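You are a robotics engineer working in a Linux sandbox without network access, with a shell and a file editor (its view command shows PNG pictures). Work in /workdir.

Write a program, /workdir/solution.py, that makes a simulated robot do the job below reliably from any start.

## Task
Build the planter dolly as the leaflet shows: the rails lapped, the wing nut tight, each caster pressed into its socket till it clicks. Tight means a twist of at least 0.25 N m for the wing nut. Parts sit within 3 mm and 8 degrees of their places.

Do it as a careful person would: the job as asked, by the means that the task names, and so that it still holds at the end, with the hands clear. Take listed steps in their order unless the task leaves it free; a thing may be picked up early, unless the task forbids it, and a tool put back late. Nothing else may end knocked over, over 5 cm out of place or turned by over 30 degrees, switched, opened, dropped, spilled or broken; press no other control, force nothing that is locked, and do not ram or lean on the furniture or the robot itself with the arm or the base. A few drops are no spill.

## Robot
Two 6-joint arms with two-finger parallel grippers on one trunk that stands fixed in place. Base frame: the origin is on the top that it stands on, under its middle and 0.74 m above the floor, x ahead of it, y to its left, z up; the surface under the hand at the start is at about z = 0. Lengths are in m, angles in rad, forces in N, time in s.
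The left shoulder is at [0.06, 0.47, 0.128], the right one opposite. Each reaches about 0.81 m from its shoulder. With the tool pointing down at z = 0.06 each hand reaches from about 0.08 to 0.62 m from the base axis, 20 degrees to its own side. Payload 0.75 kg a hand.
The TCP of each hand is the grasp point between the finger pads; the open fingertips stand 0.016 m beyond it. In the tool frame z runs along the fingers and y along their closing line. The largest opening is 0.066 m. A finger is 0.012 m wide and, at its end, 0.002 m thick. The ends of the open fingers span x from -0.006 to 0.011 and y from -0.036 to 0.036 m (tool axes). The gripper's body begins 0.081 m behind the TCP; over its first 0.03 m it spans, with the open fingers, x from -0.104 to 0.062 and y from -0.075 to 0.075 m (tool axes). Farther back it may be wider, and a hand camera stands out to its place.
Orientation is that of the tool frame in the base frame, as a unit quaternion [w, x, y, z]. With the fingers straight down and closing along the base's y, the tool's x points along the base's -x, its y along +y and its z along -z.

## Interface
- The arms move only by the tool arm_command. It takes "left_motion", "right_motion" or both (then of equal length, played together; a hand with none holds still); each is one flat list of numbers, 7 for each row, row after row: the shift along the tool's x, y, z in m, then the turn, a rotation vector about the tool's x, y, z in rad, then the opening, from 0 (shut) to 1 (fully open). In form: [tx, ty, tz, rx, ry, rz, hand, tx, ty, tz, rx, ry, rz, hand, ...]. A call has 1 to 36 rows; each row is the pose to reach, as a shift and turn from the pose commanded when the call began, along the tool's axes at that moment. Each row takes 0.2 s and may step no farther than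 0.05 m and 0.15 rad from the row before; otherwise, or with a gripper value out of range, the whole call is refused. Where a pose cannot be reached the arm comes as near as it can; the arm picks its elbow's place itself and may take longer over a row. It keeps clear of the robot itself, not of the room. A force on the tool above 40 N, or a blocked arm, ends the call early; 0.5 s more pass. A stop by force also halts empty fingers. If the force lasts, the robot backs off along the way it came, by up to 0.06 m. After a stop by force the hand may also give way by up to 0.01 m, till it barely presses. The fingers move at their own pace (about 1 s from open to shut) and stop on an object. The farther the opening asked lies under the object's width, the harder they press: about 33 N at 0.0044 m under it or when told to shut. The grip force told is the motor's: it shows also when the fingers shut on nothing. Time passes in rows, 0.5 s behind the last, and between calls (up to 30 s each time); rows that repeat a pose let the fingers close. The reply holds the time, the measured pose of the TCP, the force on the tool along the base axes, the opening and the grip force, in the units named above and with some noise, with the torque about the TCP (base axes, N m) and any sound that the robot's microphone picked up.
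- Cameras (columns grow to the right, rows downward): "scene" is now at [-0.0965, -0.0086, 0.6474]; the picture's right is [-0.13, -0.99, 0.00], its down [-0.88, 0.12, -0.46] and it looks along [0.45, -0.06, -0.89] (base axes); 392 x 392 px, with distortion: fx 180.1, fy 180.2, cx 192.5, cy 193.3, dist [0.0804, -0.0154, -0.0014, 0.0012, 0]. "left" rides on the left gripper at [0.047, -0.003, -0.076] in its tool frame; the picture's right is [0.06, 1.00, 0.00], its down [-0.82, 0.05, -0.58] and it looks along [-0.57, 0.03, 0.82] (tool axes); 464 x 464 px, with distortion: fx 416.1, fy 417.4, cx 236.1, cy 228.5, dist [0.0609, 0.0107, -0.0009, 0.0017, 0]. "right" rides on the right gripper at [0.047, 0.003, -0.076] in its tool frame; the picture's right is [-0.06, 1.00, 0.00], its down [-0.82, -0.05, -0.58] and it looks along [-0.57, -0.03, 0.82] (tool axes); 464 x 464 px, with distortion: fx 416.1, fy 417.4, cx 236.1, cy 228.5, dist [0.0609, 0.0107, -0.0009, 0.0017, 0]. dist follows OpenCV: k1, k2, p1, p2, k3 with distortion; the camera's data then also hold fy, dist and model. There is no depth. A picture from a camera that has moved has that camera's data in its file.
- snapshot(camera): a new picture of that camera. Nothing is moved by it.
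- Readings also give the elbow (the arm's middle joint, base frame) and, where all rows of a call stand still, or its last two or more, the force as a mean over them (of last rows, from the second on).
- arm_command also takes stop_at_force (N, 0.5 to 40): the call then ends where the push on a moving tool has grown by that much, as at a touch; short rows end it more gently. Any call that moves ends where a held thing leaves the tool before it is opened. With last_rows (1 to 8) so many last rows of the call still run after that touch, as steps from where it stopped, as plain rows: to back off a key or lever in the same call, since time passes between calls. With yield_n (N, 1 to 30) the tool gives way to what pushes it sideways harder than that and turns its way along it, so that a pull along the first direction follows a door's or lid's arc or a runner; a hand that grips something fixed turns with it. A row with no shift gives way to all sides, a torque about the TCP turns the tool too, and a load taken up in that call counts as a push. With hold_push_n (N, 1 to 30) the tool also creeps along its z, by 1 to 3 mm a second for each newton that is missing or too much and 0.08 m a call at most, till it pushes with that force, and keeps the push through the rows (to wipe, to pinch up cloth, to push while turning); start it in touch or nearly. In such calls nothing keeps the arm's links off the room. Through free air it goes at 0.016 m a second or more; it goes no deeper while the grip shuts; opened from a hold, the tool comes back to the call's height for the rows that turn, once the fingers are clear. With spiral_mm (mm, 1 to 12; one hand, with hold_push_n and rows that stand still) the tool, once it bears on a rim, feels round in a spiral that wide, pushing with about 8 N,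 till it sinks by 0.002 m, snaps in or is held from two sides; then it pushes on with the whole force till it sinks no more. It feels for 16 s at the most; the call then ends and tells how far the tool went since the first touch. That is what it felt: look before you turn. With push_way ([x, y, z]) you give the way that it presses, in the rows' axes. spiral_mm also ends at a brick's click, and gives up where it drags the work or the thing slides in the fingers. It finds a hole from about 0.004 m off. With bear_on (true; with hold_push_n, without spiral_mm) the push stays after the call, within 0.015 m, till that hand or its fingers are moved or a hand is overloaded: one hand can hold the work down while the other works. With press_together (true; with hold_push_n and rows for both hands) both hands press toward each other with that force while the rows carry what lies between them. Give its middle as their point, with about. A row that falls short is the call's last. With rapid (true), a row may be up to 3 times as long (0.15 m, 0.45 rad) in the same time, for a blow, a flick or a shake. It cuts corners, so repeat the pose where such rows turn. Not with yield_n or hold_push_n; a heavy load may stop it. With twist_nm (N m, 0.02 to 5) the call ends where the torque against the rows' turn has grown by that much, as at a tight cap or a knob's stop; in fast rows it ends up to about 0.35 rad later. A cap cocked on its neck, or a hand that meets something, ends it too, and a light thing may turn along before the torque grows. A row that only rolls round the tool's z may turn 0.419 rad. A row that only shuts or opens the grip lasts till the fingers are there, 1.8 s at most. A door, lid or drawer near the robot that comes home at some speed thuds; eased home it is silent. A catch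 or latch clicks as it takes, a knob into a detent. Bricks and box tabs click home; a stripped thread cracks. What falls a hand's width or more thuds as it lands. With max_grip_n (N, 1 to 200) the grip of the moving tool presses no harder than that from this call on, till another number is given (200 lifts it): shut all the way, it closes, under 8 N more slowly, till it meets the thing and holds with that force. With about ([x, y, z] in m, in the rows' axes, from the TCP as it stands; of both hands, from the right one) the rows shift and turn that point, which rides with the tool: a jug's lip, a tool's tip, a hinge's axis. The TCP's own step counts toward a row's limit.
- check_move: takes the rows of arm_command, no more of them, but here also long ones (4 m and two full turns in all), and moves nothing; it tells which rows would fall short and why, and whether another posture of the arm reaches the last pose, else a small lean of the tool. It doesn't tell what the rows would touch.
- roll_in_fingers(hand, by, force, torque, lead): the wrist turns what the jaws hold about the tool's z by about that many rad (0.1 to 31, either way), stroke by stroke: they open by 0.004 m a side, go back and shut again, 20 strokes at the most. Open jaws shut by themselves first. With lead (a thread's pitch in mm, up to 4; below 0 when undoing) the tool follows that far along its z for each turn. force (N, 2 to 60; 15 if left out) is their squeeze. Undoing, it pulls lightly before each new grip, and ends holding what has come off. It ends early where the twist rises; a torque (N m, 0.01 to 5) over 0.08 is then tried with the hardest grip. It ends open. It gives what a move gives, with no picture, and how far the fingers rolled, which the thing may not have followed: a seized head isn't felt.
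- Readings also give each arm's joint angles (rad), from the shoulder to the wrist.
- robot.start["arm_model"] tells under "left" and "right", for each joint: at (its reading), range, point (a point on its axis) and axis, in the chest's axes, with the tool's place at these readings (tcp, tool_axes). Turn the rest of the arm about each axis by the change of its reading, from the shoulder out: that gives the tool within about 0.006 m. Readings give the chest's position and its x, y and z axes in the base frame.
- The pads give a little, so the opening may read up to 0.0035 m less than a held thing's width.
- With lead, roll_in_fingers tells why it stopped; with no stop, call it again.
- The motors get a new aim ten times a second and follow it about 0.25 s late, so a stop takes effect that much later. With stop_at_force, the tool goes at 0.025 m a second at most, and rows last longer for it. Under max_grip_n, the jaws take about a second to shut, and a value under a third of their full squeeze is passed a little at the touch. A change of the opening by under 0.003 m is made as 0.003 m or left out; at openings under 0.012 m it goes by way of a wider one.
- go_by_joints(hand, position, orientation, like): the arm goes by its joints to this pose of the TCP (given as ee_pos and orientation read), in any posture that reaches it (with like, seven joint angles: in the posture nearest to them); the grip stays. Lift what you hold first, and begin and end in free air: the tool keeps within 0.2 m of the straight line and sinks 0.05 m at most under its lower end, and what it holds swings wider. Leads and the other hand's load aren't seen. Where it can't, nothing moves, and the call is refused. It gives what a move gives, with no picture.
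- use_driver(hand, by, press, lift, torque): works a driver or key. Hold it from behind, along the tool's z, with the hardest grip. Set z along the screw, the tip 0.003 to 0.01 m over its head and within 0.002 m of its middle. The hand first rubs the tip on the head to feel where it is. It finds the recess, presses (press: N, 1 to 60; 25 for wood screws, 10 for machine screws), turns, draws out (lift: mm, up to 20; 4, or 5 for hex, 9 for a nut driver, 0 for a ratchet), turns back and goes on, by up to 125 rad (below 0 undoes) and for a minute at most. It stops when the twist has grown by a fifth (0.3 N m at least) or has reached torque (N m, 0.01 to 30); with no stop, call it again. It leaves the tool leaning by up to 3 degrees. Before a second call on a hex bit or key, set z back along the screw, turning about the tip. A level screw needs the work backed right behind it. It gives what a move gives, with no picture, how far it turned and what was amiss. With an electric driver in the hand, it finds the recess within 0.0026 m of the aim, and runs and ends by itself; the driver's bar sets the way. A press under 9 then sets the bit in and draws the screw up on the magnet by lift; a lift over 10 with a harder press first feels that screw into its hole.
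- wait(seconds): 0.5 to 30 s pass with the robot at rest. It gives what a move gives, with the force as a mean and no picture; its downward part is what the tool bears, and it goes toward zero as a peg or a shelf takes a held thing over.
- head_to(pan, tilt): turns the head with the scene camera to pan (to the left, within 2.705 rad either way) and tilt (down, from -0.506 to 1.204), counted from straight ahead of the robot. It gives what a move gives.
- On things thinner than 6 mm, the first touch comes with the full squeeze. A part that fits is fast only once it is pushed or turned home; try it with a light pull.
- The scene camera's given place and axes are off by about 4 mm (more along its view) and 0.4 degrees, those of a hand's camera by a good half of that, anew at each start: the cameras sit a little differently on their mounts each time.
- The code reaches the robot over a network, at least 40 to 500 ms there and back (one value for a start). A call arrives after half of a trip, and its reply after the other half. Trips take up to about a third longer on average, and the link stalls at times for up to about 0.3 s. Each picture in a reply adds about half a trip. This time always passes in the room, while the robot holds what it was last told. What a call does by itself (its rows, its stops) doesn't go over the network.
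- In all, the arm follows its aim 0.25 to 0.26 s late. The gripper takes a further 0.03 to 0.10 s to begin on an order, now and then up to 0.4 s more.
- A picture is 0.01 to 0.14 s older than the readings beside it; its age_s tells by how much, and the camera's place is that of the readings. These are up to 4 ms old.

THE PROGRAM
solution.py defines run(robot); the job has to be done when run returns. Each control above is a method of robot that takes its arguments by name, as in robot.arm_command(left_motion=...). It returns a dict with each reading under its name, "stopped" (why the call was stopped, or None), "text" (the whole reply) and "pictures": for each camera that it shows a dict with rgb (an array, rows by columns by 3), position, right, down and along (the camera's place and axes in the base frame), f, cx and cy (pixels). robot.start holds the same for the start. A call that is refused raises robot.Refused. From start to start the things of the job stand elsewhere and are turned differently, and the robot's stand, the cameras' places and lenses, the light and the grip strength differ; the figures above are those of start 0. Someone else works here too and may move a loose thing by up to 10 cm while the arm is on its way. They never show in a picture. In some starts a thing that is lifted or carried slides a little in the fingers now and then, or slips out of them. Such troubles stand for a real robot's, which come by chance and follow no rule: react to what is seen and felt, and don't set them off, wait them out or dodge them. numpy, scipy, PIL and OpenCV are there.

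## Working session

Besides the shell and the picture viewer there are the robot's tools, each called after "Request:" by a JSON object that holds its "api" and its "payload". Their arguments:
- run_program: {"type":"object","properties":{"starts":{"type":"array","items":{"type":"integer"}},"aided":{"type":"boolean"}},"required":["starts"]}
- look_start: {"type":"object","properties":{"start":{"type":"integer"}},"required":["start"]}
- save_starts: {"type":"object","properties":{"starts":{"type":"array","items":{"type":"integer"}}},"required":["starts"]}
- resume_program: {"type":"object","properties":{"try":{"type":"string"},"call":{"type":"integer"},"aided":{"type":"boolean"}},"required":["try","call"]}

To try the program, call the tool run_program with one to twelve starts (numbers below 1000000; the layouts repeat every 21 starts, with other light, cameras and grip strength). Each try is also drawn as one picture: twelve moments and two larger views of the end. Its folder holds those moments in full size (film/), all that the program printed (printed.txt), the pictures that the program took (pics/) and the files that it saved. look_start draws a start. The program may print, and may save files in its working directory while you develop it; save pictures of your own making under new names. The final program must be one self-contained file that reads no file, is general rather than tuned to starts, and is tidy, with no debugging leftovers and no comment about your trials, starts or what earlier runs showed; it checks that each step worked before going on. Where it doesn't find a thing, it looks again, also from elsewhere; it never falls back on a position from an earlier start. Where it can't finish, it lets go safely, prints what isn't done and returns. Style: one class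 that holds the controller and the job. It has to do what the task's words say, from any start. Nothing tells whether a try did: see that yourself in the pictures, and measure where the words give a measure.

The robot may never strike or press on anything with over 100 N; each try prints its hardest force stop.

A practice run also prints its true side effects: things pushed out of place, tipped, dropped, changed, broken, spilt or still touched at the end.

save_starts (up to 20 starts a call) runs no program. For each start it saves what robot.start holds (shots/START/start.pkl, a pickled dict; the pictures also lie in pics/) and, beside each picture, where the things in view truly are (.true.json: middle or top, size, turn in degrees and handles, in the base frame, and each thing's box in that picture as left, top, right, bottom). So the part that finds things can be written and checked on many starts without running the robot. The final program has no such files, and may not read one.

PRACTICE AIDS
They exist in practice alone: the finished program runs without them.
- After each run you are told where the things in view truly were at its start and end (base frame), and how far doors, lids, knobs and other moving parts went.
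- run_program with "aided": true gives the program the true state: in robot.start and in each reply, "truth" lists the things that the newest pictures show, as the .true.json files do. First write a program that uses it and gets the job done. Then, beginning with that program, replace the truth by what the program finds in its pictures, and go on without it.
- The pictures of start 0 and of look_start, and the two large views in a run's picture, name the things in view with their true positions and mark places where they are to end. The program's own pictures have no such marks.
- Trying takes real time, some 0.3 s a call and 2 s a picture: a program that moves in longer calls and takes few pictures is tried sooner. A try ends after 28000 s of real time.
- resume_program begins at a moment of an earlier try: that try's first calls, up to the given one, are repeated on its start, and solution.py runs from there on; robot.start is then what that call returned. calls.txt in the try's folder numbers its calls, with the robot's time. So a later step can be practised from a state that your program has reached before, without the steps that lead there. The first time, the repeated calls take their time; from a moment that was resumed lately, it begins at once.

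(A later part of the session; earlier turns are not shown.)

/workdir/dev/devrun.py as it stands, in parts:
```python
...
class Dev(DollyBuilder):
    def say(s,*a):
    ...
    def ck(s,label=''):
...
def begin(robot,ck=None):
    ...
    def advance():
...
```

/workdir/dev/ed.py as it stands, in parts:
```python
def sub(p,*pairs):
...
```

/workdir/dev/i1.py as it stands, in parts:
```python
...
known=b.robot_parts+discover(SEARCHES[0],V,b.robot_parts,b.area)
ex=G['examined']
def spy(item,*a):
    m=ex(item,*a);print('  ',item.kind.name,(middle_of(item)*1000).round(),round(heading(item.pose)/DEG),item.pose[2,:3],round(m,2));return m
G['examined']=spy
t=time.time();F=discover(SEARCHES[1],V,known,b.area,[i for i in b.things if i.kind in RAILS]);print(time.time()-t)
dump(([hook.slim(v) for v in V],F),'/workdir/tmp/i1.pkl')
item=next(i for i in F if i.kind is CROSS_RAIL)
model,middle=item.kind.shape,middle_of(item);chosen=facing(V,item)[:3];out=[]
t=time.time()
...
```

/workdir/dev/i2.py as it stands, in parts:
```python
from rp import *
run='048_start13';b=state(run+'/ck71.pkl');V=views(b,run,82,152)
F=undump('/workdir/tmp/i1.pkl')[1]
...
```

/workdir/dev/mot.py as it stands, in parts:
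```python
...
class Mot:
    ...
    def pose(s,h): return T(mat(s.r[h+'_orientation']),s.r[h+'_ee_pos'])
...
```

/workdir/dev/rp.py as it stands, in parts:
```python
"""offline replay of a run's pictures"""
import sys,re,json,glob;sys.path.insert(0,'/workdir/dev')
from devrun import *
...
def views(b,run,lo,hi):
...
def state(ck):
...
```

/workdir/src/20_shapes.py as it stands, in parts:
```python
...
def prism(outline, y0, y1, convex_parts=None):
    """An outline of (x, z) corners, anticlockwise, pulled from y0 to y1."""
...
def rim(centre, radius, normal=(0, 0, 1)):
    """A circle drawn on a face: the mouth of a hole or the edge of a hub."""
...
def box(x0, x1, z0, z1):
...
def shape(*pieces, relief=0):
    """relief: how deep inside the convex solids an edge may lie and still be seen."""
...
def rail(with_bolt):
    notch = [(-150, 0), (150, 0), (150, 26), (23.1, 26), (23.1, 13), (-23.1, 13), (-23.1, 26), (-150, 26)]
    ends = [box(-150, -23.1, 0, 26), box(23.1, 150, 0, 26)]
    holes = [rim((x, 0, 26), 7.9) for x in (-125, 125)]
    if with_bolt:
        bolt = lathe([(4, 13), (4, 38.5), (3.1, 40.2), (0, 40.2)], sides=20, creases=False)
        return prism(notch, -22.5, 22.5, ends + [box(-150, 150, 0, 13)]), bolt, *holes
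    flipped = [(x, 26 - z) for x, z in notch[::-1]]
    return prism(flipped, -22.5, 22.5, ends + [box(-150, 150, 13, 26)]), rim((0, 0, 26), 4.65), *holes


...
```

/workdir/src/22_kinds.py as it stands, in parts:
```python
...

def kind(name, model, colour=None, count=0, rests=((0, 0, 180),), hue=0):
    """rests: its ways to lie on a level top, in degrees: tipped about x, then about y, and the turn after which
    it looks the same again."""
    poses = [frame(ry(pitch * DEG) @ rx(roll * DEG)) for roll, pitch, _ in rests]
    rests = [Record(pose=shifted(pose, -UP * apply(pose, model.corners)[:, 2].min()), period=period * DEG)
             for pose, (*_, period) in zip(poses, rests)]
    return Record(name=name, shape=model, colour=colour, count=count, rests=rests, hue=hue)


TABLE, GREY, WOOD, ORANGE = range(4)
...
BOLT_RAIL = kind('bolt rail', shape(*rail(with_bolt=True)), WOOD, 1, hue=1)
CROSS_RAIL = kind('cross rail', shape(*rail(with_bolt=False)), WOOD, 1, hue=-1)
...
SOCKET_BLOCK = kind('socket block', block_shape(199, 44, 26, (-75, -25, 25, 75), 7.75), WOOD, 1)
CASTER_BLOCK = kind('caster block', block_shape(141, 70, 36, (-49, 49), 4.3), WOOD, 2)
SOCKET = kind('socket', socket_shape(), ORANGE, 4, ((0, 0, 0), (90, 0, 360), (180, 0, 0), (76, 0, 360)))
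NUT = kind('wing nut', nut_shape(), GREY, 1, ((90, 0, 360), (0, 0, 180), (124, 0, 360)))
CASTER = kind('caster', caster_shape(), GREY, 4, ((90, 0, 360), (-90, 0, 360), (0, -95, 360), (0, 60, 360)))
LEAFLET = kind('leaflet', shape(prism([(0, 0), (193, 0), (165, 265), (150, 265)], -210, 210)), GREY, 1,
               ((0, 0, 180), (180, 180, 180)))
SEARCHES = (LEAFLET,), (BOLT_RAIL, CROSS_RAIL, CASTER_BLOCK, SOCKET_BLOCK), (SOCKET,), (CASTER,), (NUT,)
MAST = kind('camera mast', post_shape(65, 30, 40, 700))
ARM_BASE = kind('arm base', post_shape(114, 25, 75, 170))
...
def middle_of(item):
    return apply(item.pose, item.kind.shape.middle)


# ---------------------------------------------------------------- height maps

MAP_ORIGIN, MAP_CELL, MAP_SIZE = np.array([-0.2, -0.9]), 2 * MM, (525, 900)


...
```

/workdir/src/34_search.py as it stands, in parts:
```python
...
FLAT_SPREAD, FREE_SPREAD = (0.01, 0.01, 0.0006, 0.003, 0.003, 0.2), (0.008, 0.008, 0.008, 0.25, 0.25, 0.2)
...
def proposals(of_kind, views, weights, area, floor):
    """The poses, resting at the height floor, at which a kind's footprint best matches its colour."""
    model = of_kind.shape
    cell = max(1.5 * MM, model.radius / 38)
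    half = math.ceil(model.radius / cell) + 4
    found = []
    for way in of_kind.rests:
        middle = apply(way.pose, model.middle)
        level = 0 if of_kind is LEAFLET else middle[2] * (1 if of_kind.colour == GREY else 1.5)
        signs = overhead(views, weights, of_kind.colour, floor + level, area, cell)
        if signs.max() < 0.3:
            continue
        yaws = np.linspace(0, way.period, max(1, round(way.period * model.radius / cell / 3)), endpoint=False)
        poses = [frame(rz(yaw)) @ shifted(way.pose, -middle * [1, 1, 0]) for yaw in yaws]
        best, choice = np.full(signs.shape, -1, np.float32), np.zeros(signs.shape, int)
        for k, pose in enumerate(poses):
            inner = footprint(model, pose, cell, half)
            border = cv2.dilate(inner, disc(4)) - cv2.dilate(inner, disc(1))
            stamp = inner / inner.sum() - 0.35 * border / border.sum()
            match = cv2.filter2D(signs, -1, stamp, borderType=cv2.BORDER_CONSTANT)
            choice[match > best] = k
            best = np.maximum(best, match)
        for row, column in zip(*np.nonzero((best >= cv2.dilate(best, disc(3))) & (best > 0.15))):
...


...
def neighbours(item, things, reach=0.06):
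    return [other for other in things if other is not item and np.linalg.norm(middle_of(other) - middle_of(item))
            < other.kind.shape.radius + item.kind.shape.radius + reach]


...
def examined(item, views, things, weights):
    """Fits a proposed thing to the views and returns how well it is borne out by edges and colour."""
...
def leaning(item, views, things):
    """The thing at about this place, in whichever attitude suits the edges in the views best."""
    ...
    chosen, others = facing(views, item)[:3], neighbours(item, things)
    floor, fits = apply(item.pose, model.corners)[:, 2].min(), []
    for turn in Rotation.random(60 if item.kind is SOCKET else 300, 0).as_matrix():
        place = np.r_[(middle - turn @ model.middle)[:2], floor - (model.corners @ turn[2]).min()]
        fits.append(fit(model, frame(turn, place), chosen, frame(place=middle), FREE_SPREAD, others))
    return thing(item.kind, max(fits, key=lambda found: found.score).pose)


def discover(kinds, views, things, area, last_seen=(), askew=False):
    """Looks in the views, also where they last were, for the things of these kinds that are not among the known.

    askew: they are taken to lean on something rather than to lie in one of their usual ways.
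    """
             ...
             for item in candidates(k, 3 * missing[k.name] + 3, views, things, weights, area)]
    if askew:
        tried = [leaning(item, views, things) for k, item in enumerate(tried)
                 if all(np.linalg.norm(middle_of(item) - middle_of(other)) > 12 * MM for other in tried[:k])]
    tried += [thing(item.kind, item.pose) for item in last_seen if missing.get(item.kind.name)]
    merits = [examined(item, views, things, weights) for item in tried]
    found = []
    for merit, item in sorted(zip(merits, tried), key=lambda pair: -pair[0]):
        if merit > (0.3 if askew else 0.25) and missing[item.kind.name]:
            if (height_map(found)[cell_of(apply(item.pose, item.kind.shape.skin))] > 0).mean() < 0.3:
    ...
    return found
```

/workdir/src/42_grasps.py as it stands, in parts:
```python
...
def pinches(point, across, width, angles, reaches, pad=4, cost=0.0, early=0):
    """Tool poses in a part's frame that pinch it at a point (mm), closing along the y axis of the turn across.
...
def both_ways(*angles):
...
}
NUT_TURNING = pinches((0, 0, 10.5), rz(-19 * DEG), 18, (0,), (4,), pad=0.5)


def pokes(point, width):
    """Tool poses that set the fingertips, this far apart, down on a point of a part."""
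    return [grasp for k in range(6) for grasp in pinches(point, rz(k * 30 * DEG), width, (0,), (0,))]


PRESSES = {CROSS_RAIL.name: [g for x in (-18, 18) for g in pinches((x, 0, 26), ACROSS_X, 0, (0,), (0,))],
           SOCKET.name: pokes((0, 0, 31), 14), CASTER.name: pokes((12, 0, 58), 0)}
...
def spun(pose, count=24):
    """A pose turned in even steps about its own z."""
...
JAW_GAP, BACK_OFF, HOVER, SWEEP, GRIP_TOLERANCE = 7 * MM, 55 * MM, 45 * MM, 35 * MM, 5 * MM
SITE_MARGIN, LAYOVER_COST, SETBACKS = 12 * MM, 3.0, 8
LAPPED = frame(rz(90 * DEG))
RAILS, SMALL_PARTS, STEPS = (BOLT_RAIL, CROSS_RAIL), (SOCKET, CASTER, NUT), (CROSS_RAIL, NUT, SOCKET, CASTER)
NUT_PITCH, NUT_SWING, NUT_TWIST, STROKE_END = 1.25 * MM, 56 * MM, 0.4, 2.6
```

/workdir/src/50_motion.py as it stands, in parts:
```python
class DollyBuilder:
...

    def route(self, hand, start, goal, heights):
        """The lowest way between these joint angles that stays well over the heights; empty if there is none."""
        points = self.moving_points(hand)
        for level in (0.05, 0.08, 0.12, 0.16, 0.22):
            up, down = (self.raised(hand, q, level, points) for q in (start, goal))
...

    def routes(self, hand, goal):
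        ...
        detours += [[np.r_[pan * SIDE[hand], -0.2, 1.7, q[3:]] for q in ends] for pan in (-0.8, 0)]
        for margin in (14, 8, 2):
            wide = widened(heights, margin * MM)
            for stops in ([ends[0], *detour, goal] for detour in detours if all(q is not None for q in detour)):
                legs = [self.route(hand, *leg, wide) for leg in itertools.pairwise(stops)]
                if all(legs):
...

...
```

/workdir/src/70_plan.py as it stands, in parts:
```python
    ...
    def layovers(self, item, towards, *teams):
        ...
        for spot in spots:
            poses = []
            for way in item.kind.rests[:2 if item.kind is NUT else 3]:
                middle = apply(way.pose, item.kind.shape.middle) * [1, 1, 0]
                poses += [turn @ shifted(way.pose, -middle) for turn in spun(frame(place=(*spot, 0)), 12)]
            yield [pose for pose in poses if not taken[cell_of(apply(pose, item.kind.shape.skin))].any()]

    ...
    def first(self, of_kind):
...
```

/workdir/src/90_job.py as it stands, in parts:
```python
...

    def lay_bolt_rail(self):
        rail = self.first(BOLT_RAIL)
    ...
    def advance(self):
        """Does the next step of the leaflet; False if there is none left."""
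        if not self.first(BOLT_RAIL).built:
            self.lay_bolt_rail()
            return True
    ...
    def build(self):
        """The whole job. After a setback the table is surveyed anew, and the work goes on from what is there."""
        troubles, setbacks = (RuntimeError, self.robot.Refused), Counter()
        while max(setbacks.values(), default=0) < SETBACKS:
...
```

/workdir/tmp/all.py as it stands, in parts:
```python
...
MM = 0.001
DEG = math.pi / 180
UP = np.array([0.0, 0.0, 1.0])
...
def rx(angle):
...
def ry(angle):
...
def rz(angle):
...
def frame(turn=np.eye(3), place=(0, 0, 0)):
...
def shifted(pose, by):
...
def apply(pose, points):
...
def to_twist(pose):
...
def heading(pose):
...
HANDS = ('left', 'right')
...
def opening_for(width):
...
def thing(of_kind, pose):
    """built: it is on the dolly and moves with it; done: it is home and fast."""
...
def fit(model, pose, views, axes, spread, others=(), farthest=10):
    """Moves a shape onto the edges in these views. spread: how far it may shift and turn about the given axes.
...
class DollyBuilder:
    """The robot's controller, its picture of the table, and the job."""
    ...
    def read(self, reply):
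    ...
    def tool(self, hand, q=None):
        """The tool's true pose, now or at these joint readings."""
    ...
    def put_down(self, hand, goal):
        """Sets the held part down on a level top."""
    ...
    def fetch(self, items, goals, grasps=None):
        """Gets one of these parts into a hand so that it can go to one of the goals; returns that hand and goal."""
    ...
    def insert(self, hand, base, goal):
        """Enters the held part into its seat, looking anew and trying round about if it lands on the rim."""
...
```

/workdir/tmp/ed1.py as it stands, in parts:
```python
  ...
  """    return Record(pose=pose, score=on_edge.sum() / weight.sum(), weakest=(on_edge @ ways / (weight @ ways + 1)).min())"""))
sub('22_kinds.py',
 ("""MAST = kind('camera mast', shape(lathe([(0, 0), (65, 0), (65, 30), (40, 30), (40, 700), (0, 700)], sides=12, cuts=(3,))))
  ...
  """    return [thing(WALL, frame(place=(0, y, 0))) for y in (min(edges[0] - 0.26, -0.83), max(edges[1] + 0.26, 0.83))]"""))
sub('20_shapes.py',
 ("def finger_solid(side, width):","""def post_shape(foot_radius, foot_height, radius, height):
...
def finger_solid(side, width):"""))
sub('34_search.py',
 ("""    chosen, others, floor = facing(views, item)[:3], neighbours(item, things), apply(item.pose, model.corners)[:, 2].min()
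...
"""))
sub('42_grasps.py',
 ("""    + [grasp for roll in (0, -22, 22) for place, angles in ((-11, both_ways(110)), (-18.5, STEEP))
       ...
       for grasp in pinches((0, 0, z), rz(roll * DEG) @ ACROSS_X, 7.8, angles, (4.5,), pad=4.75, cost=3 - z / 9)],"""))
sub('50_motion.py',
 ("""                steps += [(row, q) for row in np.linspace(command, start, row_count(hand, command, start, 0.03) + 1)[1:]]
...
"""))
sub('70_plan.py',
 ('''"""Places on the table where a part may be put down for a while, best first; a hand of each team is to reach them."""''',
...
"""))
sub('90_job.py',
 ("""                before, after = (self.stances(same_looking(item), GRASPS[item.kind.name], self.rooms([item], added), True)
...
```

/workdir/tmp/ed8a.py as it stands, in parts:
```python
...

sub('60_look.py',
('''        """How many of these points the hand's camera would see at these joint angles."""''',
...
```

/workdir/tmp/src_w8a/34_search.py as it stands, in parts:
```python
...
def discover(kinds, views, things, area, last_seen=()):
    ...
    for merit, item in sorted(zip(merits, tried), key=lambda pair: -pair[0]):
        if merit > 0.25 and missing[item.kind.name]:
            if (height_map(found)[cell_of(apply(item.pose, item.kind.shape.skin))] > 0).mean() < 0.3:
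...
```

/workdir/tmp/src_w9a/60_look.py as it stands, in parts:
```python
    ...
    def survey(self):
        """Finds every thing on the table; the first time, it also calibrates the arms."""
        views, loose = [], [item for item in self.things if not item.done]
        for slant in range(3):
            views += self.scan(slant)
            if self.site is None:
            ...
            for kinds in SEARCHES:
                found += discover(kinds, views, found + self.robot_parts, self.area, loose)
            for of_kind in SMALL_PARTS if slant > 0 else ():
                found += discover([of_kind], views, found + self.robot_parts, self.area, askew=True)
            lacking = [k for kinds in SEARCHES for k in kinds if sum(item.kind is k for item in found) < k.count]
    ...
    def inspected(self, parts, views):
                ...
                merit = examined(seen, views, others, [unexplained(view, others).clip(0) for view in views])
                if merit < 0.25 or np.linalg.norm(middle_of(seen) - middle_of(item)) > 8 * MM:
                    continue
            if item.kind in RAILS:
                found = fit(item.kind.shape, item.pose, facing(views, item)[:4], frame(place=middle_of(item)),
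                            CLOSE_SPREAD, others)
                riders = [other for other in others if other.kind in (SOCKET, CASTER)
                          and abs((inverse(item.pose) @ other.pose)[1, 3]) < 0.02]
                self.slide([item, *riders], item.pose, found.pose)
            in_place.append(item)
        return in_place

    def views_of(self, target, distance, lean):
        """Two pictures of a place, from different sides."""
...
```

View /workdir/tmp/a.png

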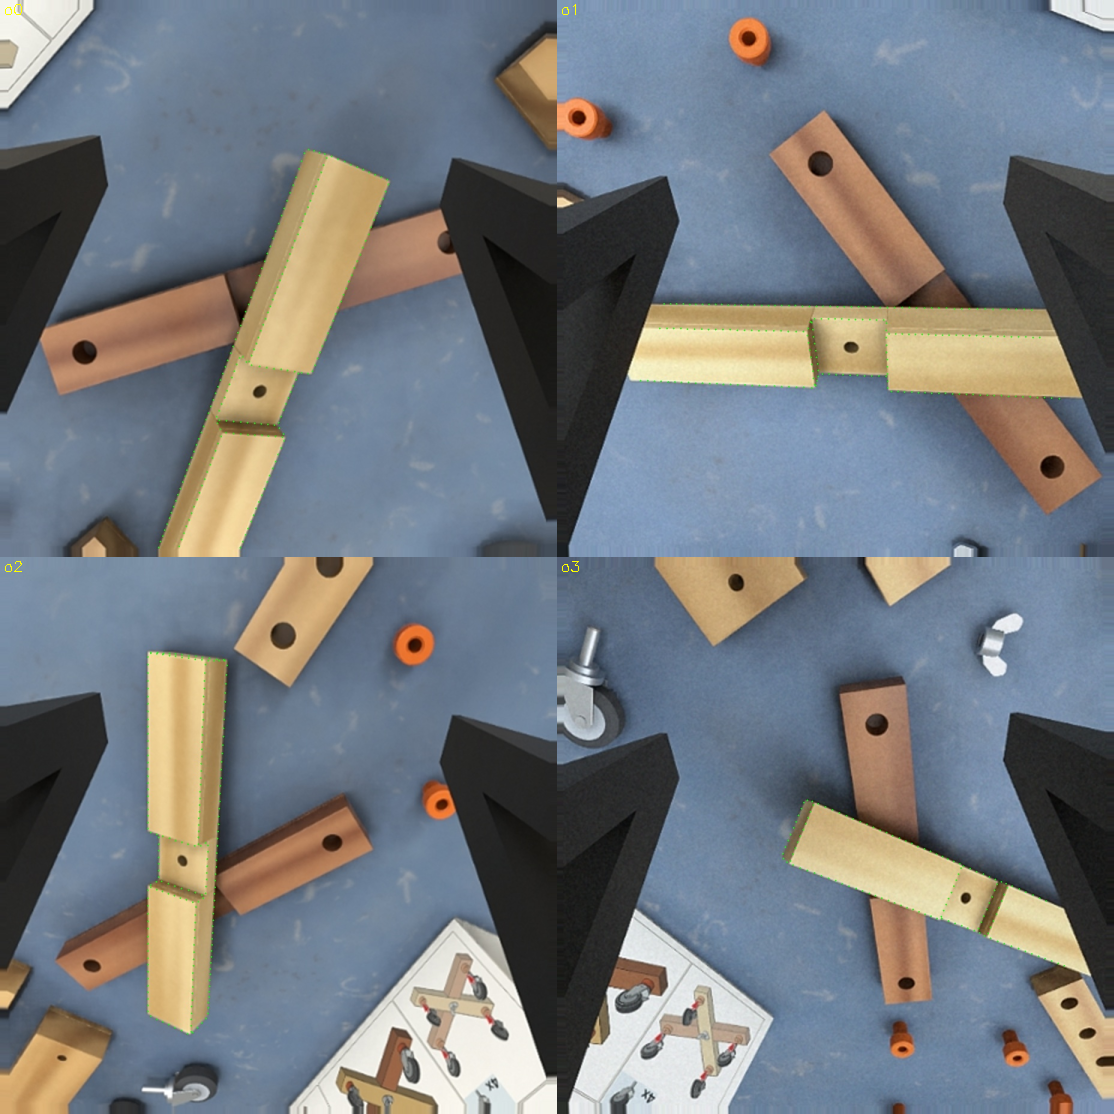

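```bash
cd /workdir; cp -r src tmp/src_w10a; cat > tmp/ed2.py <<'EOF'
import sys;sys.path.insert(0,'/workdir/dev')
from ed import sub
sub('20_shapes.py',
 ("""    return prism(flipped, -22.5, 22.5, ends + [box(-150, 150, 13, 26)]), rim((0, 0, 26), 4.65), *holes
""","""    holes += [rim((0, 0, 26), 4.65), rim((0, 0, 13), 4.65, (0, 0, -1))]
    return prism(flipped, -22.5, 22.5, ends + [box(-150, 150, 13, 26)]), *holes
"""))
sub('22_kinds.py',
 ("""def kind(name, model, colour=None, count=0, rests=((0, 0, 180),), hue=0):
    \"\"\"rests: its ways to lie on a level top, in degrees: tipped about x, then about y, and the turn after which
    it looks the same again.\"\"\"
    poses = [frame(ry(pitch * DEG) @ rx(roll * DEG)) for roll, pitch, _ in rests]
    rests = [Record(pose=shifted(pose, -UP * apply(pose, model.corners)[:, 2].min()), period=period * DEG)
             for pose, (*_, period) in zip(poses, rests)]
""","""def resting(model, turn, floor=0.0):
    \"\"\"The pose in which a shape, so turned, rests on this floor with its middle over the origin.\"\"\"
    return frame(turn, np.r_[-turn[:2] @ model.middle, floor - (model.corners @ turn[2]).min()])


def kind(name, model, colour=None, count=0, rests=((0, 0, 180),), hue=0):
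    \"\"\"rests: its ways to lie on a level top, in degrees: tipped about x, then about y, and the turn after which
    it looks the same again.\"\"\"
    rests = [Record(pose=resting(model, ry(pitch * DEG) @ rx(roll * DEG)), period=period * DEG)
             for roll, pitch, period in rests]
"""),
 ("""SEARCHES = (LEAFLET,), (BOLT_RAIL, CROSS_RAIL, CASTER_BLOCK, SOCKET_BLOCK), (SOCKET,), (CASTER,), (NUT,)
""","""RAILS, SMALL_PARTS = (BOLT_RAIL, CROSS_RAIL), (SOCKET, CASTER, NUT)
SEARCHES = (LEAFLET,), (*RAILS, CASTER_BLOCK, SOCKET_BLOCK), (SOCKET,), (CASTER,), (NUT,)
"""))
sub('34_search.py',
 ("""        middle = apply(way.pose, model.middle)
        level = 0 if of_kind is LEAFLET else middle[2] * (1 if of_kind.colour == GREY else 1.5)
""","""        level = 0 if of_kind is LEAFLET else apply(way.pose, model.middle)[2] * (1 if of_kind.colour == GREY else 1.5)
"""),
 ("poses = [frame(rz(yaw)) @ shifted(way.pose, -middle * [1, 1, 0]) for yaw in yaws]","poses = [frame(rz(yaw)) @ way.pose for yaw in yaws]"),
 ("""    floor, fits = apply(item.pose, model.corners)[:, 2].min(), []
    for turn in Rotation.random(60 if item.kind is SOCKET else 300, 0).as_matrix():
        place = np.r_[(middle - turn @ model.middle)[:2], floor - (model.corners @ turn[2]).min()]
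        fits.append(fit(model, frame(turn, place), chosen, frame(place=middle), FREE_SPREAD, others))
""","""    if item.kind in RAILS:
        turns = [rz(heading(item.pose)) @ ry(pitch * DEG) @ rx(roll * DEG)
                 for roll in range(0, 360, 45) for pitch in (0, 10, -10)]
        floors, reach = (0, 0.018), 22
    else:
        turns = Rotation.random(60 if item.kind is SOCKET else 300, 0).as_matrix()
        floors, reach = [apply(item.pose, model.corners)[:, 2].min()], 10
    poses = [shifted(resting(model, turn, floor), middle * [1, 1, 0]) for turn in turns for floor in floors]
    fits = [fit(model, pose, chosen, frame(place=apply(pose, model.middle)), FREE_SPREAD, others, reach) for pose in poses]
"""),
 ("last_seen=(), askew=False):","last_seen=(), askew=()):"),
 ("    askew: they are taken to lean on something rather than to lie in one of their usual ways.","    askew: the kinds that may also have fallen over or lean on something."),
 ("""    if askew:
        tried = [leaning(item, views, things) for k, item in enumerate(tried)
                 if all(np.linalg.norm(middle_of(item) - middle_of(other)) > 12 * MM for other in tried[:k])]
""","""    tried += [leaning(item, views, things) for k, item in enumerate(tried) if item.kind in askew
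              and all(np.linalg.norm(middle_of(item) - middle_of(other)) > 12 * MM
                      for other in tried[:k] if other.kind is item.kind)]
"""),
 ("if merit > (0.3 if askew else 0.25) and","if merit > (0.3 if item.kind in askew else 0.25) and"))
sub('42_grasps.py',
 ("""RAILS, SMALL_PARTS, STEPS = (BOLT_RAIL, CROSS_RAIL), (SOCKET, CASTER, NUT), (CROSS_RAIL, NUT, SOCKET, CASTER)
""","""STEPS = CROSS_RAIL, NUT, SOCKET, CASTER
"""),
 ("""pad=0.5)

""","""pad=0.5)
RAIL_TURNING = [grasp for roll, width, depth in ((0, 45, 26), (90, 26, 45), (180, 45, 26), (270, 26, 45))
                for x in both_ways(65, 90) for grasp in
                pinches(rx(roll * DEG) @ (x, 0, depth / 2 - 13) + UP * 13, rx(roll * DEG), width,
                        np.sign(x) * np.array([38, 45]), (9,), cost=abs(x) / 30)]
LAYOVERS = {of_kind.name: [way.pose for way in of_kind.rests[:2 if of_kind is NUT else 3]] for of_kind in SMALL_PARTS}
LAYOVERS |= {rail.name: [resting(rail.shape, ry(pitch * DEG)) for pitch in (0, 90, -90)] for rail in RAILS}

"""))
sub('60_look.py',
 ("""                found += discover(kinds, views, found + self.robot_parts, self.area, loose)
""","""                found += discover(kinds, views, found + self.robot_parts, self.area, loose, fallen)
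"""),
 ("self.area, askew=True)","self.area, askew=[of_kind])"),
 ("""        views, loose = [], [item for item in self.things if not item.done]
""","""        views, loose = [], [item for item in self.things if not item.done]
        fallen = [item.kind for item in loose if item.kind in RAILS]
"""))
sub('70_plan.py',
 ("""            poses = []
            for way in item.kind.rests[:2 if item.kind is NUT else 3]:
                middle = apply(way.pose, item.kind.shape.middle) * [1, 1, 0]
                poses += [turn @ shifted(way.pose, -middle) for turn in spun(frame(place=(*spot, 0)), 12)]
""","""            poses = [turn @ pose for pose in LAYOVERS[item.kind.name] for turn in spun(frame(place=(*spot, 0)), 12)]
"""))
sub('90_job.py',
 ("""    def lay_bolt_rail(self):""","""    def turn_over(self, rail):
        \"\"\"Lays a rail that has fallen over down the right way up; on its way it is stood on its end.\"\"\"
        layovers = itertools.islice(self.layovers(rail, self.site[:3, 3], HANDS), 0, 120, 6)
        goals = [pose for poses in layovers for pose in poses if pose[2, 2] > 0.9]
        if not goals:
            raise RuntimeError(f'there is no room to turn the {rail.kind.name} over')
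        self.put_down(*self.fetch([rail], goals, RAIL_TURNING))

    def lay_bolt_rail(self):"""),
 ("""        if not self.first(BOLT_RAIL).built:
""","""        for rail in map(self.first, RAILS):
            if rail.pose[2, 2] < 0.75:
                self.turn_over(rail)
        if not self.first(BOLT_RAIL).built:
"""))
EOF
python3 tmp/ed2.py; python3 dev/build.py tmp/check.py; cd dev; cat > i3.py <<'EOF'
from rp import *
run='048_start13';b=state(run+'/ck71.pkl');V=views(b,run,82,152)
b.scan=lambda slant:V
t=time.time();DollyBuilder.survey(b);print(time.time()-t)
for i in b.things: print(i.kind.name,(middle_of(i)*1000).round(),i.pose[2,:3],i.built)
del b.scan
r=b.first(CROSS_RAIL)
def pick(item,way): print('pick',way.hand,way.grasp.pose[:3,3]*1000,(way.pose@way.grasp.pose)[:3,:3].T.ravel(),round(way.cost,1),round(time.time()-t))
def put(hand,goal): r.pose=goal;print('put',hand,middle_of(r),goal[2,:3],round(heading(goal)/DEG))
b.pick=pick;b.put_down=put
b.turn_over(r)
EOF
python3 i3.py
```

```text
2026 lines; 108398 bytes; long: [(843, 123)]
38.59470081329346
leaflet [621. -98. 132.] [-0. -0.  1.] False
cross rail [259.  19.  41.] [-0.13  0.44 -0.89] False
caster block [ 270. -309.   18.] [ 0. -0.  1.] False
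socket block [236. 271.  13.] [-0. -0.  1.] False
caster block [ 165. -269.   18.] [0. 0. 1.] False
bolt rail [ 764. -551.   31.] [-0.06  0.79 -0.62] False
socket [308. 238.  16.] [0. 0. 1.] False
socket [472. 286.  16.] [-0.  0.  1.] False
socket [400. 164.  16.] [ 0. -0.  1.] False
socket [299. 346.  15.] [ 0. -0.  1.] False
caster [ 387. -371.   13.] [-0.  1. -0.] False
caster [  71. -251.   14.] [-0.  1. -0.] False
caster [  34. -127.   13.] [ 0.  1. -0.] False
caster [ 402. -262.   13.] [-0.  1. -0.] False
wing nut [ 151. -135.    8.] [-0.  1.  0.] False
pick left [66.16 -0.    5.02] [-0.09  0.76 -0.65  0.76  0.47  0.44  0.64 -0.45 -0.62] 3.1 40
put left [0.46 0.45 0.15] [1. 0. 0.] -90
pick left [67.12 -0.   20.78] [-0.   -0.71  0.71 -1.    0.    0.   -0.   -0.71 -0.71] 2.6 40
put left [0.43 0.51 0.01] [0. 0. 1.] -90
```

```bash
cd /workdir; cat > tmp/ed3.py <<'EOF'
import sys;sys.path.insert(0,'/workdir/dev')
from ed import sub
sub('22_kinds.py',("""    return apply(item.pose, item.kind.shape.middle)

""","""    return apply(item.pose, item.kind.shape.middle)


def spacing_of(item, other):
    return np.linalg.norm(middle_of(item) - middle_of(other))

"""))
sub('34_search.py',
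 ("""    fits = [fit(model, pose, chosen, frame(place=apply(pose, model.middle)), FREE_SPREAD, others, reach) for pose in poses]
""","""    fits = [fit(model, pose, chosen, frame(place=apply(pose, model.middle)), FREE_SPREAD, others, reach)
            for pose in poses]
"""),
 ("""    return [other for other in things if other is not item and np.linalg.norm(middle_of(other) - middle_of(item))
            < other.kind.shape.radius + item.kind.shape.radius + reach]
""","""    return [other for other in things if other is not item
            and spacing_of(item, other) < other.kind.shape.radius + item.kind.shape.radius + reach]
"""),
 ("last_seen=(), askew=()):","last_seen=(), askew=False):"),
 ("    askew: the kinds that may also have fallen over or lean on something.","    askew: they may have fallen over or lean on something, as a rail near its last place always may."),
 ("""    tried += [leaning(item, views, things) for k, item in enumerate(tried) if item.kind in askew
              and all(np.linalg.norm(middle_of(item) - middle_of(other)) > 12 * MM
                      for other in tried[:k] if other.kind is item.kind)]
""","""    for k, item in enumerate(tried.copy()):
        former, earlier = ([spacing_of(item, other) for other in others if other.kind is item.kind]
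                           for others in (last_seen, tried[:k]))
        if (askew or item.kind in RAILS and min(former, default=1) < 0.2) and min(earlier, default=1) > 12 * MM:
            tried.append(leaning(item, views, things))
"""),
 ("if merit > (0.3 if item.kind in askew else 0.25) and","if merit > (0.3 if askew else 0.25) and"))
sub('60_look.py',
 ("self.area, loose, fallen)","self.area, loose)"),
 ("self.area, askew=[of_kind])","self.area, askew=True)"),
 ("""        fallen = [item.kind for item in loose if item.kind in RAILS]
""",""),
 ("np.linalg.norm(middle_of(seen) - middle_of(item)) > 8 * MM","spacing_of(seen, item) > 8 * MM"))
sub('90_job.py',("troubles, setbacks = (RuntimeError, self.robot.Refused), Counter()","troubles, setbacks = (RuntimeError, ValueError, self.robot.Refused), Counter()"))
EOF
python3 tmp/ed3.py; python3 dev/build.py tmp/check.py; cd dev; python3 - <<'EOF'
s=open('i3.py').read()
s=s.replace("t=time.time();DollyBuilder.survey(b)","""ex=G['examined']
def spy(item,*a):
    m=ex(item,*a)
    if item.kind in RAILS and m>.25: print('  ',item.kind.name,(middle_of(item)*1000).round(),round(heading(item.pose)/DEG),item.pose[2,:3],round(m,2))
    return m
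G['examined']=spy
b.first(CROSS_RAIL).pose[:3,3]=.25,-.02,.1
t=time.time();DollyBuilder.survey(b)""").replace("for i in b.things:","for i in b.things[:6]:")
open('i3.py','w').write(s)
EOF
python3 i3.py
```

```text
2032 lines; 108519 bytes; long: []
   bolt rail [299. -24.  20.] 65 [-0.  0.  1.] 0.55
   bolt rail [235. 221.  20.] 89 [-0.  0.  1.] 0.26
   cross rail [299. -24.  13.] 65 [-0.  0.  1.] 0.51
   cross rail [260.  20.  13.] 117 [-0.  0.  1.] 0.32
   cross rail [235. 221.  13.] 89 [-0.  0.  1.] 0.38
   bolt rail [255.  18.  47.] 118 [-0.13 -0.44  0.89] 0.55
   bolt rail [299. -24.   6.] 65 [ 0.   -0.03 -1.  ] 0.58
   cross rail [299. -24.  13.] 65 [0.   0.03 1.  ] 0.51
   cross rail [259.  19.  41.] 118 [-0.13  0.44 -0.89] 0.74
   bolt rail [299. -24.  20.] 65 [-0.  0.  1.] 0.55
24.701106309890747
leaflet [621. -98. 132.] [-0. -0.  1.] False
cross rail [259.  19.  41.] [-0.13  0.44 -0.89] False
caster block [ 270. -309.   18.] [ 0. -0.  1.] False
socket block [236. 271.  13.] [-0. -0.  1.] False
caster block [ 165. -269.   18.] [0. 0. 1.] False
bolt rail [299. -24.   6.] [ 0.   -0.03 -1.  ] False
pick left [66.16 -0.    5.02] [-0.09  0.76 -0.65  0.76  0.47  0.44  0.64 -0.45 -0.62] 3.1 26
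put left [0.46 0.45 0.15] [1. 0. 0.] -90
pick left [67.12 -0.   20.78] [-0.   -0.71  0.71 -1.    0.    0.   -0.   -0.71 -0.71] 2.6 27
put left [0.43 0.51 0.01] [0. 0. 1.] -90
```

```bash
cd /workdir; cat > tmp/ed4.py <<'EOF'
import sys;sys.path.insert(0,'/workdir/dev')
from ed import sub
sub('34_search.py',
 ("""    return thing(item.kind, max(fits, key=lambda found: found.score).pose)
""","""    best = max(fits, key=lambda found: found.score * (apply(found.pose, model.corners)[:, 2].min() > -3 * MM))
    return thing(item.kind, best.pose)
"""),
 ("""    for k, item in enumerate(tried.copy()):
""","""    fallen = []
    for k, item in enumerate(tried):
"""),
 ("            tried.append(leaning(item, views, things))\n","            fallen.append(leaning(item, views, things))\n"),
 ("""    merits = [examined(item, views, things, weights) for item in tried]
""","""    merits = [(examined(item, views, things, weights) - doubt, item)
              for items, doubt in ((tried, 0), (fallen, 0.05)) for item in items]
"""),
 ("sorted(zip(merits, tried), key","sorted(merits, key"),
 ("if merit > (0.3 if askew else 0.25) and","if merit > 0.25 and"))
EOF
python3 tmp/ed4.py; python3 dev/build.py tmp/check.py; cd dev; python3 i3.py | tail -12; cat >> devrun.py <<'EOF'
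def railfall(most=3):
    """practice only: drop rails early in their carries"""
    rng=np.random.default_rng(int(time.time())%1000+int(os.getcwd().split('start')[-1].split('/')[0]) if 'start' in os.getcwd() else None);S=Record(armed=False,n=0)
    def pick(s,item,way):
        DollyBuilder.pick(s,item,way);S.armed=item.kind in RAILS and S.n<most and item.pose[2,2]>.9
    def send(s,hand,poses,**o):
        arm=s.arms[hand]
        if S.armed and arm.held and len(poses)>6:
            S.armed=False;S.n+=1;k=int(rng.integers(4,min(len(poses)-1,14)));wide=opening_for(arm.width+.008)
            rows=[float(v) for i,pose in enumerate(poses[:k+3]) for v in (*to_twist(pose),wide if i>=k else arm.opening)]
            s.read(s.robot.arm_command(**{f'{hand}_motion':rows}));arm.play=np.zeros(6);s.say('DROP',arm.held.kind.name,s.tool(hand)[:3,3]*1000);poses=[np.eye(4)];o={}
        DollyBuilder.send(s,hand,poses,**o)
    Dev.pick=pick;Dev.send=send
EOF
cd ..; cat > solution.py <<'EOF'
import sys; sys.path.insert(0,'/workdir/dev')
from devrun import *
def run(robot):
    b=begin(robot,'048_start13/ck152.pkl');b.survey();b.ck()
    b.advance();b.ck();b.advance();b.ck()
EOF
```

```text
2035 lines; 108651 bytes; long: []
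   cross rail [259.  19.  41.] 118 [-0.13  0.44 -0.89] 0.74
28.45490550994873
leaflet [621. -98. 132.] [-0. -0.  1.] False
caster block [ 270. -309.   18.] [ 0. -0.  1.] False
cross rail [259.  19.  41.] [-0.13  0.44 -0.89] False
socket block [236. 271.  13.] [-0. -0.  1.] False
caster block [ 165. -269.   18.] [0. 0. 1.] False
bolt rail [299. -24.  20.] [-0.  0.  1.] True
pick left [66.16 -0.    5.02] [-0.09  0.76 -0.65  0.76  0.47  0.44  0.64 -0.45 -0.62] 3.1 30
put left [0.46 0.45 0.15] [1. 0. 0.] -90
pick left [67.12 -0.   20.78] [-0.   -0.71  0.71 -1.    0.    0.   -0.   -0.71 -0.71] 2.6 30
put left [0.43 0.51 0.01] [0. 0. 1.] -90
```

Request:
{"api": "resume_program", "payload": {"try": "runs/048_start13", "call": 152, "aided": true}}

```text
start 13: the program crashed; ended at 513 s after 88 calls; force stops 0; side effects: none; picture: runs/050_start13/film.png
truly, at the start (base frame, m): bolt rail middle [0.296, -0.019, 0.02], turned -115.0 degrees; cross rail middle [0.149, 0.17, 0.013], turned -94.0 degrees; caster socket middle [0.467, 0.292, 0.016], turned 129.0 degrees; caster socket middle [0.396, 0.169, 0.016], turned 33.0 degrees; caster socket middle [0.303, 0.243, 0.016], turned -164.0 degrees; caster socket middle [0.294, 0.35, 0.016], turned 107.0 degrees; wing nut middle [0.15, -0.132, 0.009], turned -134.0 degrees; stem caster middle [0.07, -0.248, 0.013], turned 108.0 degrees; stem caster middle [0.388, -0.366, 0.013], turned -151.0 degrees; stem caster middle [0.401, -0.257, 0.013], turned 119.0 degrees; stem caster middle [0.033, -0.125, 0.013], turned 116.0 degrees; caster block middle [0.27, -0.305, 0.018], turned -90.0 degrees; caster block middle [0.165, -0.265, 0.018], turned -90.0 degrees; socket block middle [0.23, 0.275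, 0.013], turned -90.0 degrees; leaflet middle [0.619, -0.113, 0.133], turned -83.0 degrees
truly, at the end (base frame, m): bolt rail middle [0.297, -0.019, 0.02], turned -115.0 degrees; cross rail middle [0.097, 0.125, 0.15], turned -92.0 degrees; caster socket middle [0.294, 0.35, 0.016], turned 107.0 degrees; wing nut middle [0.15, -0.132, 0.009], turned -134.0 degrees; stem caster middle [0.07, -0.248, 0.013], turned 108.0 degrees; stem caster middle [0.388, -0.366, 0.013], turned -151.0 degrees; stem caster middle [0.401, -0.257, 0.013], turned 119.0 degrees; stem caster middle [0.033, -0.125, 0.013], turned 116.0 degrees; socket block middle [0.23, 0.275, 0.013], turned -90.0 degrees
Traceback (most recent call last):
  File "solution.py", line 5, in run
    b.advance();b.ck();b.advance();b.ck()
    ~~~~~~~~~^^
  File "/workdir/tmp/all.py", line 1997, in advance
    self.turn_over(rail)
    ~~~~~~~~~~~~~~^^^^^^
  File "/workdir/tmp/all.py", line 1942, in turn_over
    self.put_down(*self.fetch([rail], goals, RAIL_TURNING))
                   ~~~~~~~~~~^^^^^^^^^^^^^^^^^^^^^^^^^^^^^
  File "/workdir/tmp/all.py", line 1680, in fetch
    self.pick(item, pick)
    ~~~~~~~~~^^^^^^^^^^^^
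  File "/workdir/tmp/all.py", line 1626, in pick
    self.travel(hand, self.reachable(hand, aim(BACK_OFF)))
    ~~~~~~~~~~~^^^^^^^^^^^^^^^^^^^^^^^^^^^^^^^^^^^^^^^^^^^
  File "/workdir/tmp/all.py", line 1208, in travel
    self.park(other)
    ~~~~~~~~~^^^^^^^
  File "/workdir/tmp/all.py", line 1219, in park
    self.go(hand, self.joints(hand, frame(rz(0.6 * SIDE[hand]) @ TOOL_DOWN, (0.31, 0.56 * SIDE[hand], 0.24))))
    ~~~~~~~^^^^^^^^^^^^^^^^^^^^^^^^^^^^^^^^^^^^^^^^^^^^^^^^^^^^^^^^^^^^^^^^^^^^^^^^^^^^^^^^^^^^^^^^^^^^^^^^^^^
  File "/workdir/tmp/all.py", line 1214, in go
    raise RuntimeError(f'there is no free way for the {hand} arm')
RuntimeError: there is no free way for the right arm
```

View /workdir/runs/050_start13/film.png

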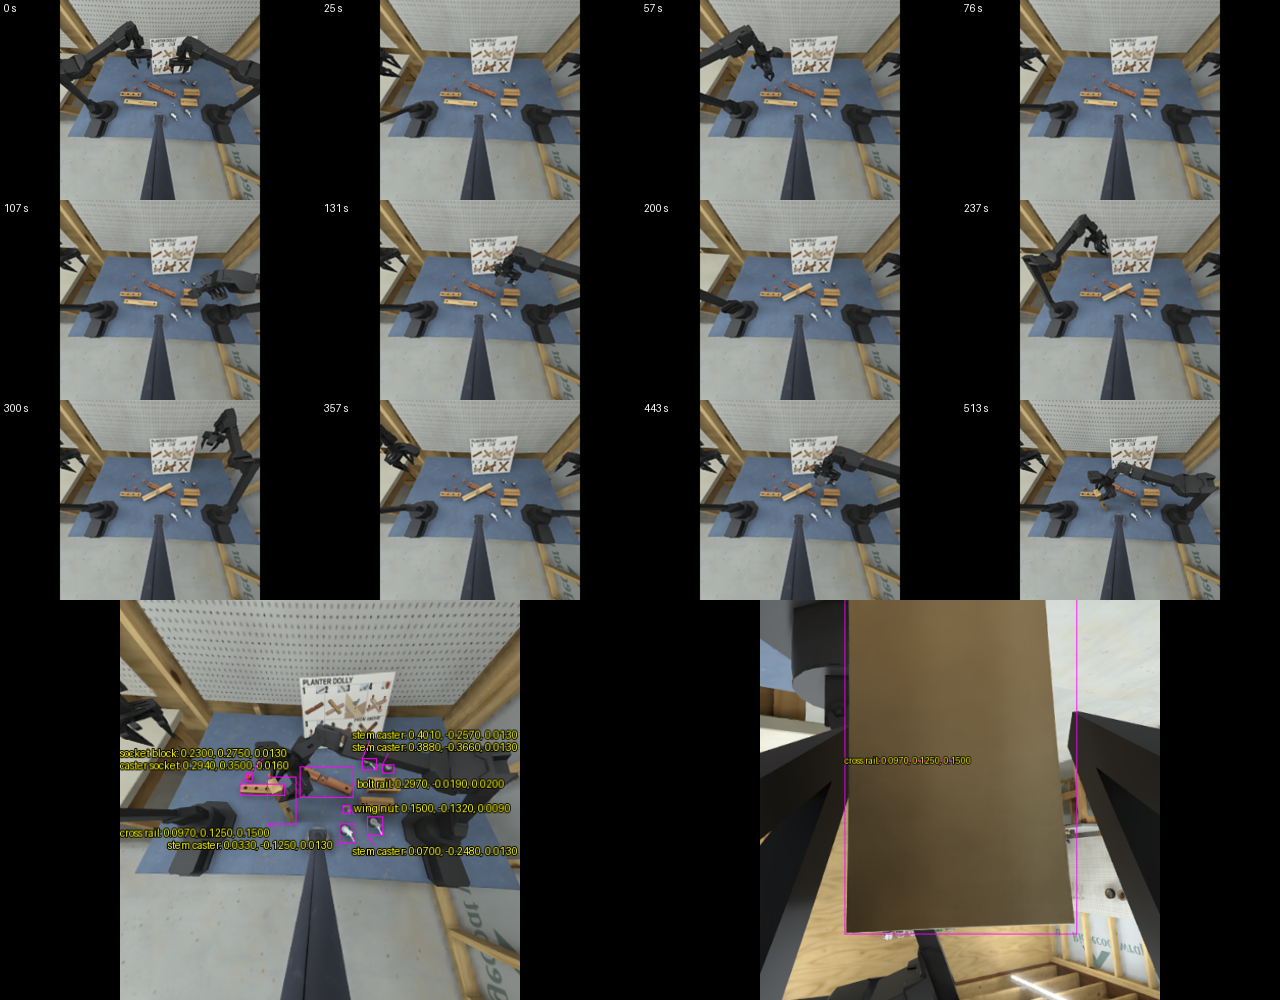

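```bash
cd /workdir; cut -c1-200 runs/050_start13/detail.txt; tail -25 runs/050_start13/replies.txt | grep -E "ee_pos|joint"
```

```text
#220 CK  t=448
#224 sighted cross rail score 0.81/0.79 0.999 [[ 0.1 -0.3  0.1] mm [-0.  -0.   0.1] deg]
#226 settle [ 0.02  0.57 -0.56]
#228 settle [1.04 0.42 1.95]
#229 settle [0.86 1.26 1.68]
#230 settle [0.96 1.28 1.69]
#231 settle [0.85 1.27 1.78]
#232 shut right [[ 0.7  1.4 -0. ] mm [-0.1  0.4  0.1] deg] 44.400
#235 held cross rail score 0.79/0.09 [[-0.2 -0.1  0.2] mm [ 0.1 -0.1 -0.2] deg]
#238 settle [0.06 0.68 1.18]
#238 down right [[-1.2 -0.4  0.6] mm [ 0.1 -0.2 -0.1] deg]
left_ee_pos: [0.299, 0.5621, 0.2399]
left_joint angles: [-0.354, -0.328, 0.0, 1.871, -0.017, 1.616, 0.188]
right_ee_pos: [0.0983, 0.1205, 0.2723]
right_joint angles: [1.328, 0.442, 0.0, 1.014, 0.618, 1.124, -0.878]
right joints allow a turn about the tool's z of: [3.84, -2.094]
```

```bash
cd /workdir; cat > tmp/ed5.py <<'EOF'
import sys;sys.path.insert(0,'/workdir/dev')
from ed import sub
sub('50_motion.py',
 ("def route(self, hand, start, goal, heights):","def route(self, hand, start, goal, heights, levels):"),
 ("for level in (0.05, 0.08, 0.12, 0.16, 0.22):","for level in levels:"),
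 ("for margin in (14, 8, 2):","for margin, levels in ((14, LEVELS), (8, LEVELS), (8, [0.33]), (2, LEVELS)):"),
 ("self.route(hand, *leg, wide)","self.route(hand, *leg, wide, levels)"))
sub('42_grasps.py',("SITE_MARGIN, LAYOVER_COST","LEVELS = 0.05, 0.08, 0.12, 0.16, 0.22\nSITE_MARGIN, LAYOVER_COST"))
EOF
python3 tmp/ed5.py; cat > solution.py <<'EOF'
import sys; sys.path.insert(0,'/workdir/dev')
from devrun import *
def run(robot):
    b=begin(robot,'050_start13/ck220.pkl')
    b.advance();b.ck();b.advance();b.ck()
EOF
```

```text
(no output)
```

Request:
{"api": "resume_program", "payload": {"try": "runs/050_start13", "call": 220, "aided": true}}

```text
start 13: the program crashed; ended at 638 s after 126 calls; force stops 0; side effects: none; picture: runs/051_start13/film.png
truly, at the start (base frame, m): bolt rail middle [0.296, -0.019, 0.02], turned -115.0 degrees; cross rail middle [0.149, 0.17, 0.013], turned -94.0 degrees; caster socket middle [0.467, 0.292, 0.016], turned 129.0 degrees; caster socket middle [0.396, 0.169, 0.016], turned 33.0 degrees; caster socket middle [0.303, 0.243, 0.016], turned -164.0 degrees; caster socket middle [0.294, 0.35, 0.016], turned 107.0 degrees; wing nut middle [0.15, -0.132, 0.009], turned -134.0 degrees; stem caster middle [0.07, -0.248, 0.013], turned 108.0 degrees; stem caster middle [0.388, -0.366, 0.013], turned -151.0 degrees; stem caster middle [0.401, -0.257, 0.013], turned 119.0 degrees; stem caster middle [0.033, -0.125, 0.013], turned 116.0 degrees; caster block middle [0.27, -0.305, 0.018], turned -90.0 degrees; caster block middle [0.165, -0.265, 0.018], turned -90.0 degrees; socket block middle [0.23, 0.275, 0.013], turned -90.0 degrees; leaflet middle [0.619, -0.113, 0.133], turned -83.0 degrees
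truly, at the end (base frame, m): bolt rail middle [0.298, -0.018, 0.02], turned -114.0 degrees; cross rail middle [0.28, -0.042, 0.035], turned 162.0 degrees; caster socket middle [0.467, 0.292, 0.016], turned 129.0 degrees; caster socket middle [0.303, 0.243, 0.016], turned -164.0 degrees; wing nut middle [0.15, -0.132, 0.009], turned -134.0 degrees; stem caster middle [0.07, -0.248, 0.013], turned 108.0 degrees; stem caster middle [0.388, -0.366, 0.013], turned -151.0 degrees; stem caster middle [0.401, -0.257, 0.013], turned 119.0 degrees; stem caster middle [0.033, -0.125, 0.013], turned 116.0 degrees; caster block middle [0.165, -0.265, 0.018], turned -90.0 degrees; caster block middle [0.27, -0.305, 0.018], turned -90.0 degrees; leaflet middle [0.619, -0.113, 0.133], turned -83.0 degrees; socket block middle [0.23, 0.275, 0.013], turned -90.0 degrees
Traceback (most recent call last):
  File "solution.py", line 5, in run
    b.advance();b.ck();b.advance();b.ck()
    ~~~~~~~~~^^
  File "/workdir/tmp/all.py", line 2008, in advance
    self.mount(of_kind)
    ~~~~~~~~~~^^^^^^^^^
  File "/workdir/tmp/all.py", line 1975, in mount
    depth = self.insert(hand, base, base.pose @ seat)
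  File "/workdir/tmp/all.py", line 1765, in insert
    goal = self.line_up(hand, base, seat, way_in) @ frame(rz(turn * DEG))
           ~~~~~~~~~~~~^^^^^^^^^^^^^^^^^^^^^^^^^^
  File "/workdir/tmp/all.py", line 1719, in line_up
    self.travel(hand, min(options, default=self.reachable(hand, over), key=lambda q: 2.5 * apart(
    ~~~~~~~~~~~^^^^^^^^^^^^^^^^^^^^^^^^^^^^^^^^^^^^^^^^^^^^^^^^^^^^^^^^^^^^^^^^^^^^^^^^^^^^^^^^^^
  File "/workdir/tmp/all.py", line 1210, in travel
    self.go(hand, goal)
    ~~~~~~~^^^^^^^^^^^^
  File "/workdir/tmp/all.py", line 1216, in go
    if not self.follow(hand, path):
           ~~~~~~~~~~~^^^^^^^^^^^^
  File "/workdir/tmp/all.py", line 1090, in follow
    self.send(hand, [into @ forward(hand, row) for row, _ in chunk], **options)
    ~~~~~~~~~^^^^^^^^^^^^^^^^^^^^^^^^^^^^^^^^^^^^^^^^^^^^^^^^^^^^^^^^^^^^^^^^^^
  File "/workdir/tmp/all.py", line 1070, in send
    raise RuntimeError(f'the {lost.kind.name} slipped out of the fingers')
RuntimeError: the cross rail slipped out of the fingers
```

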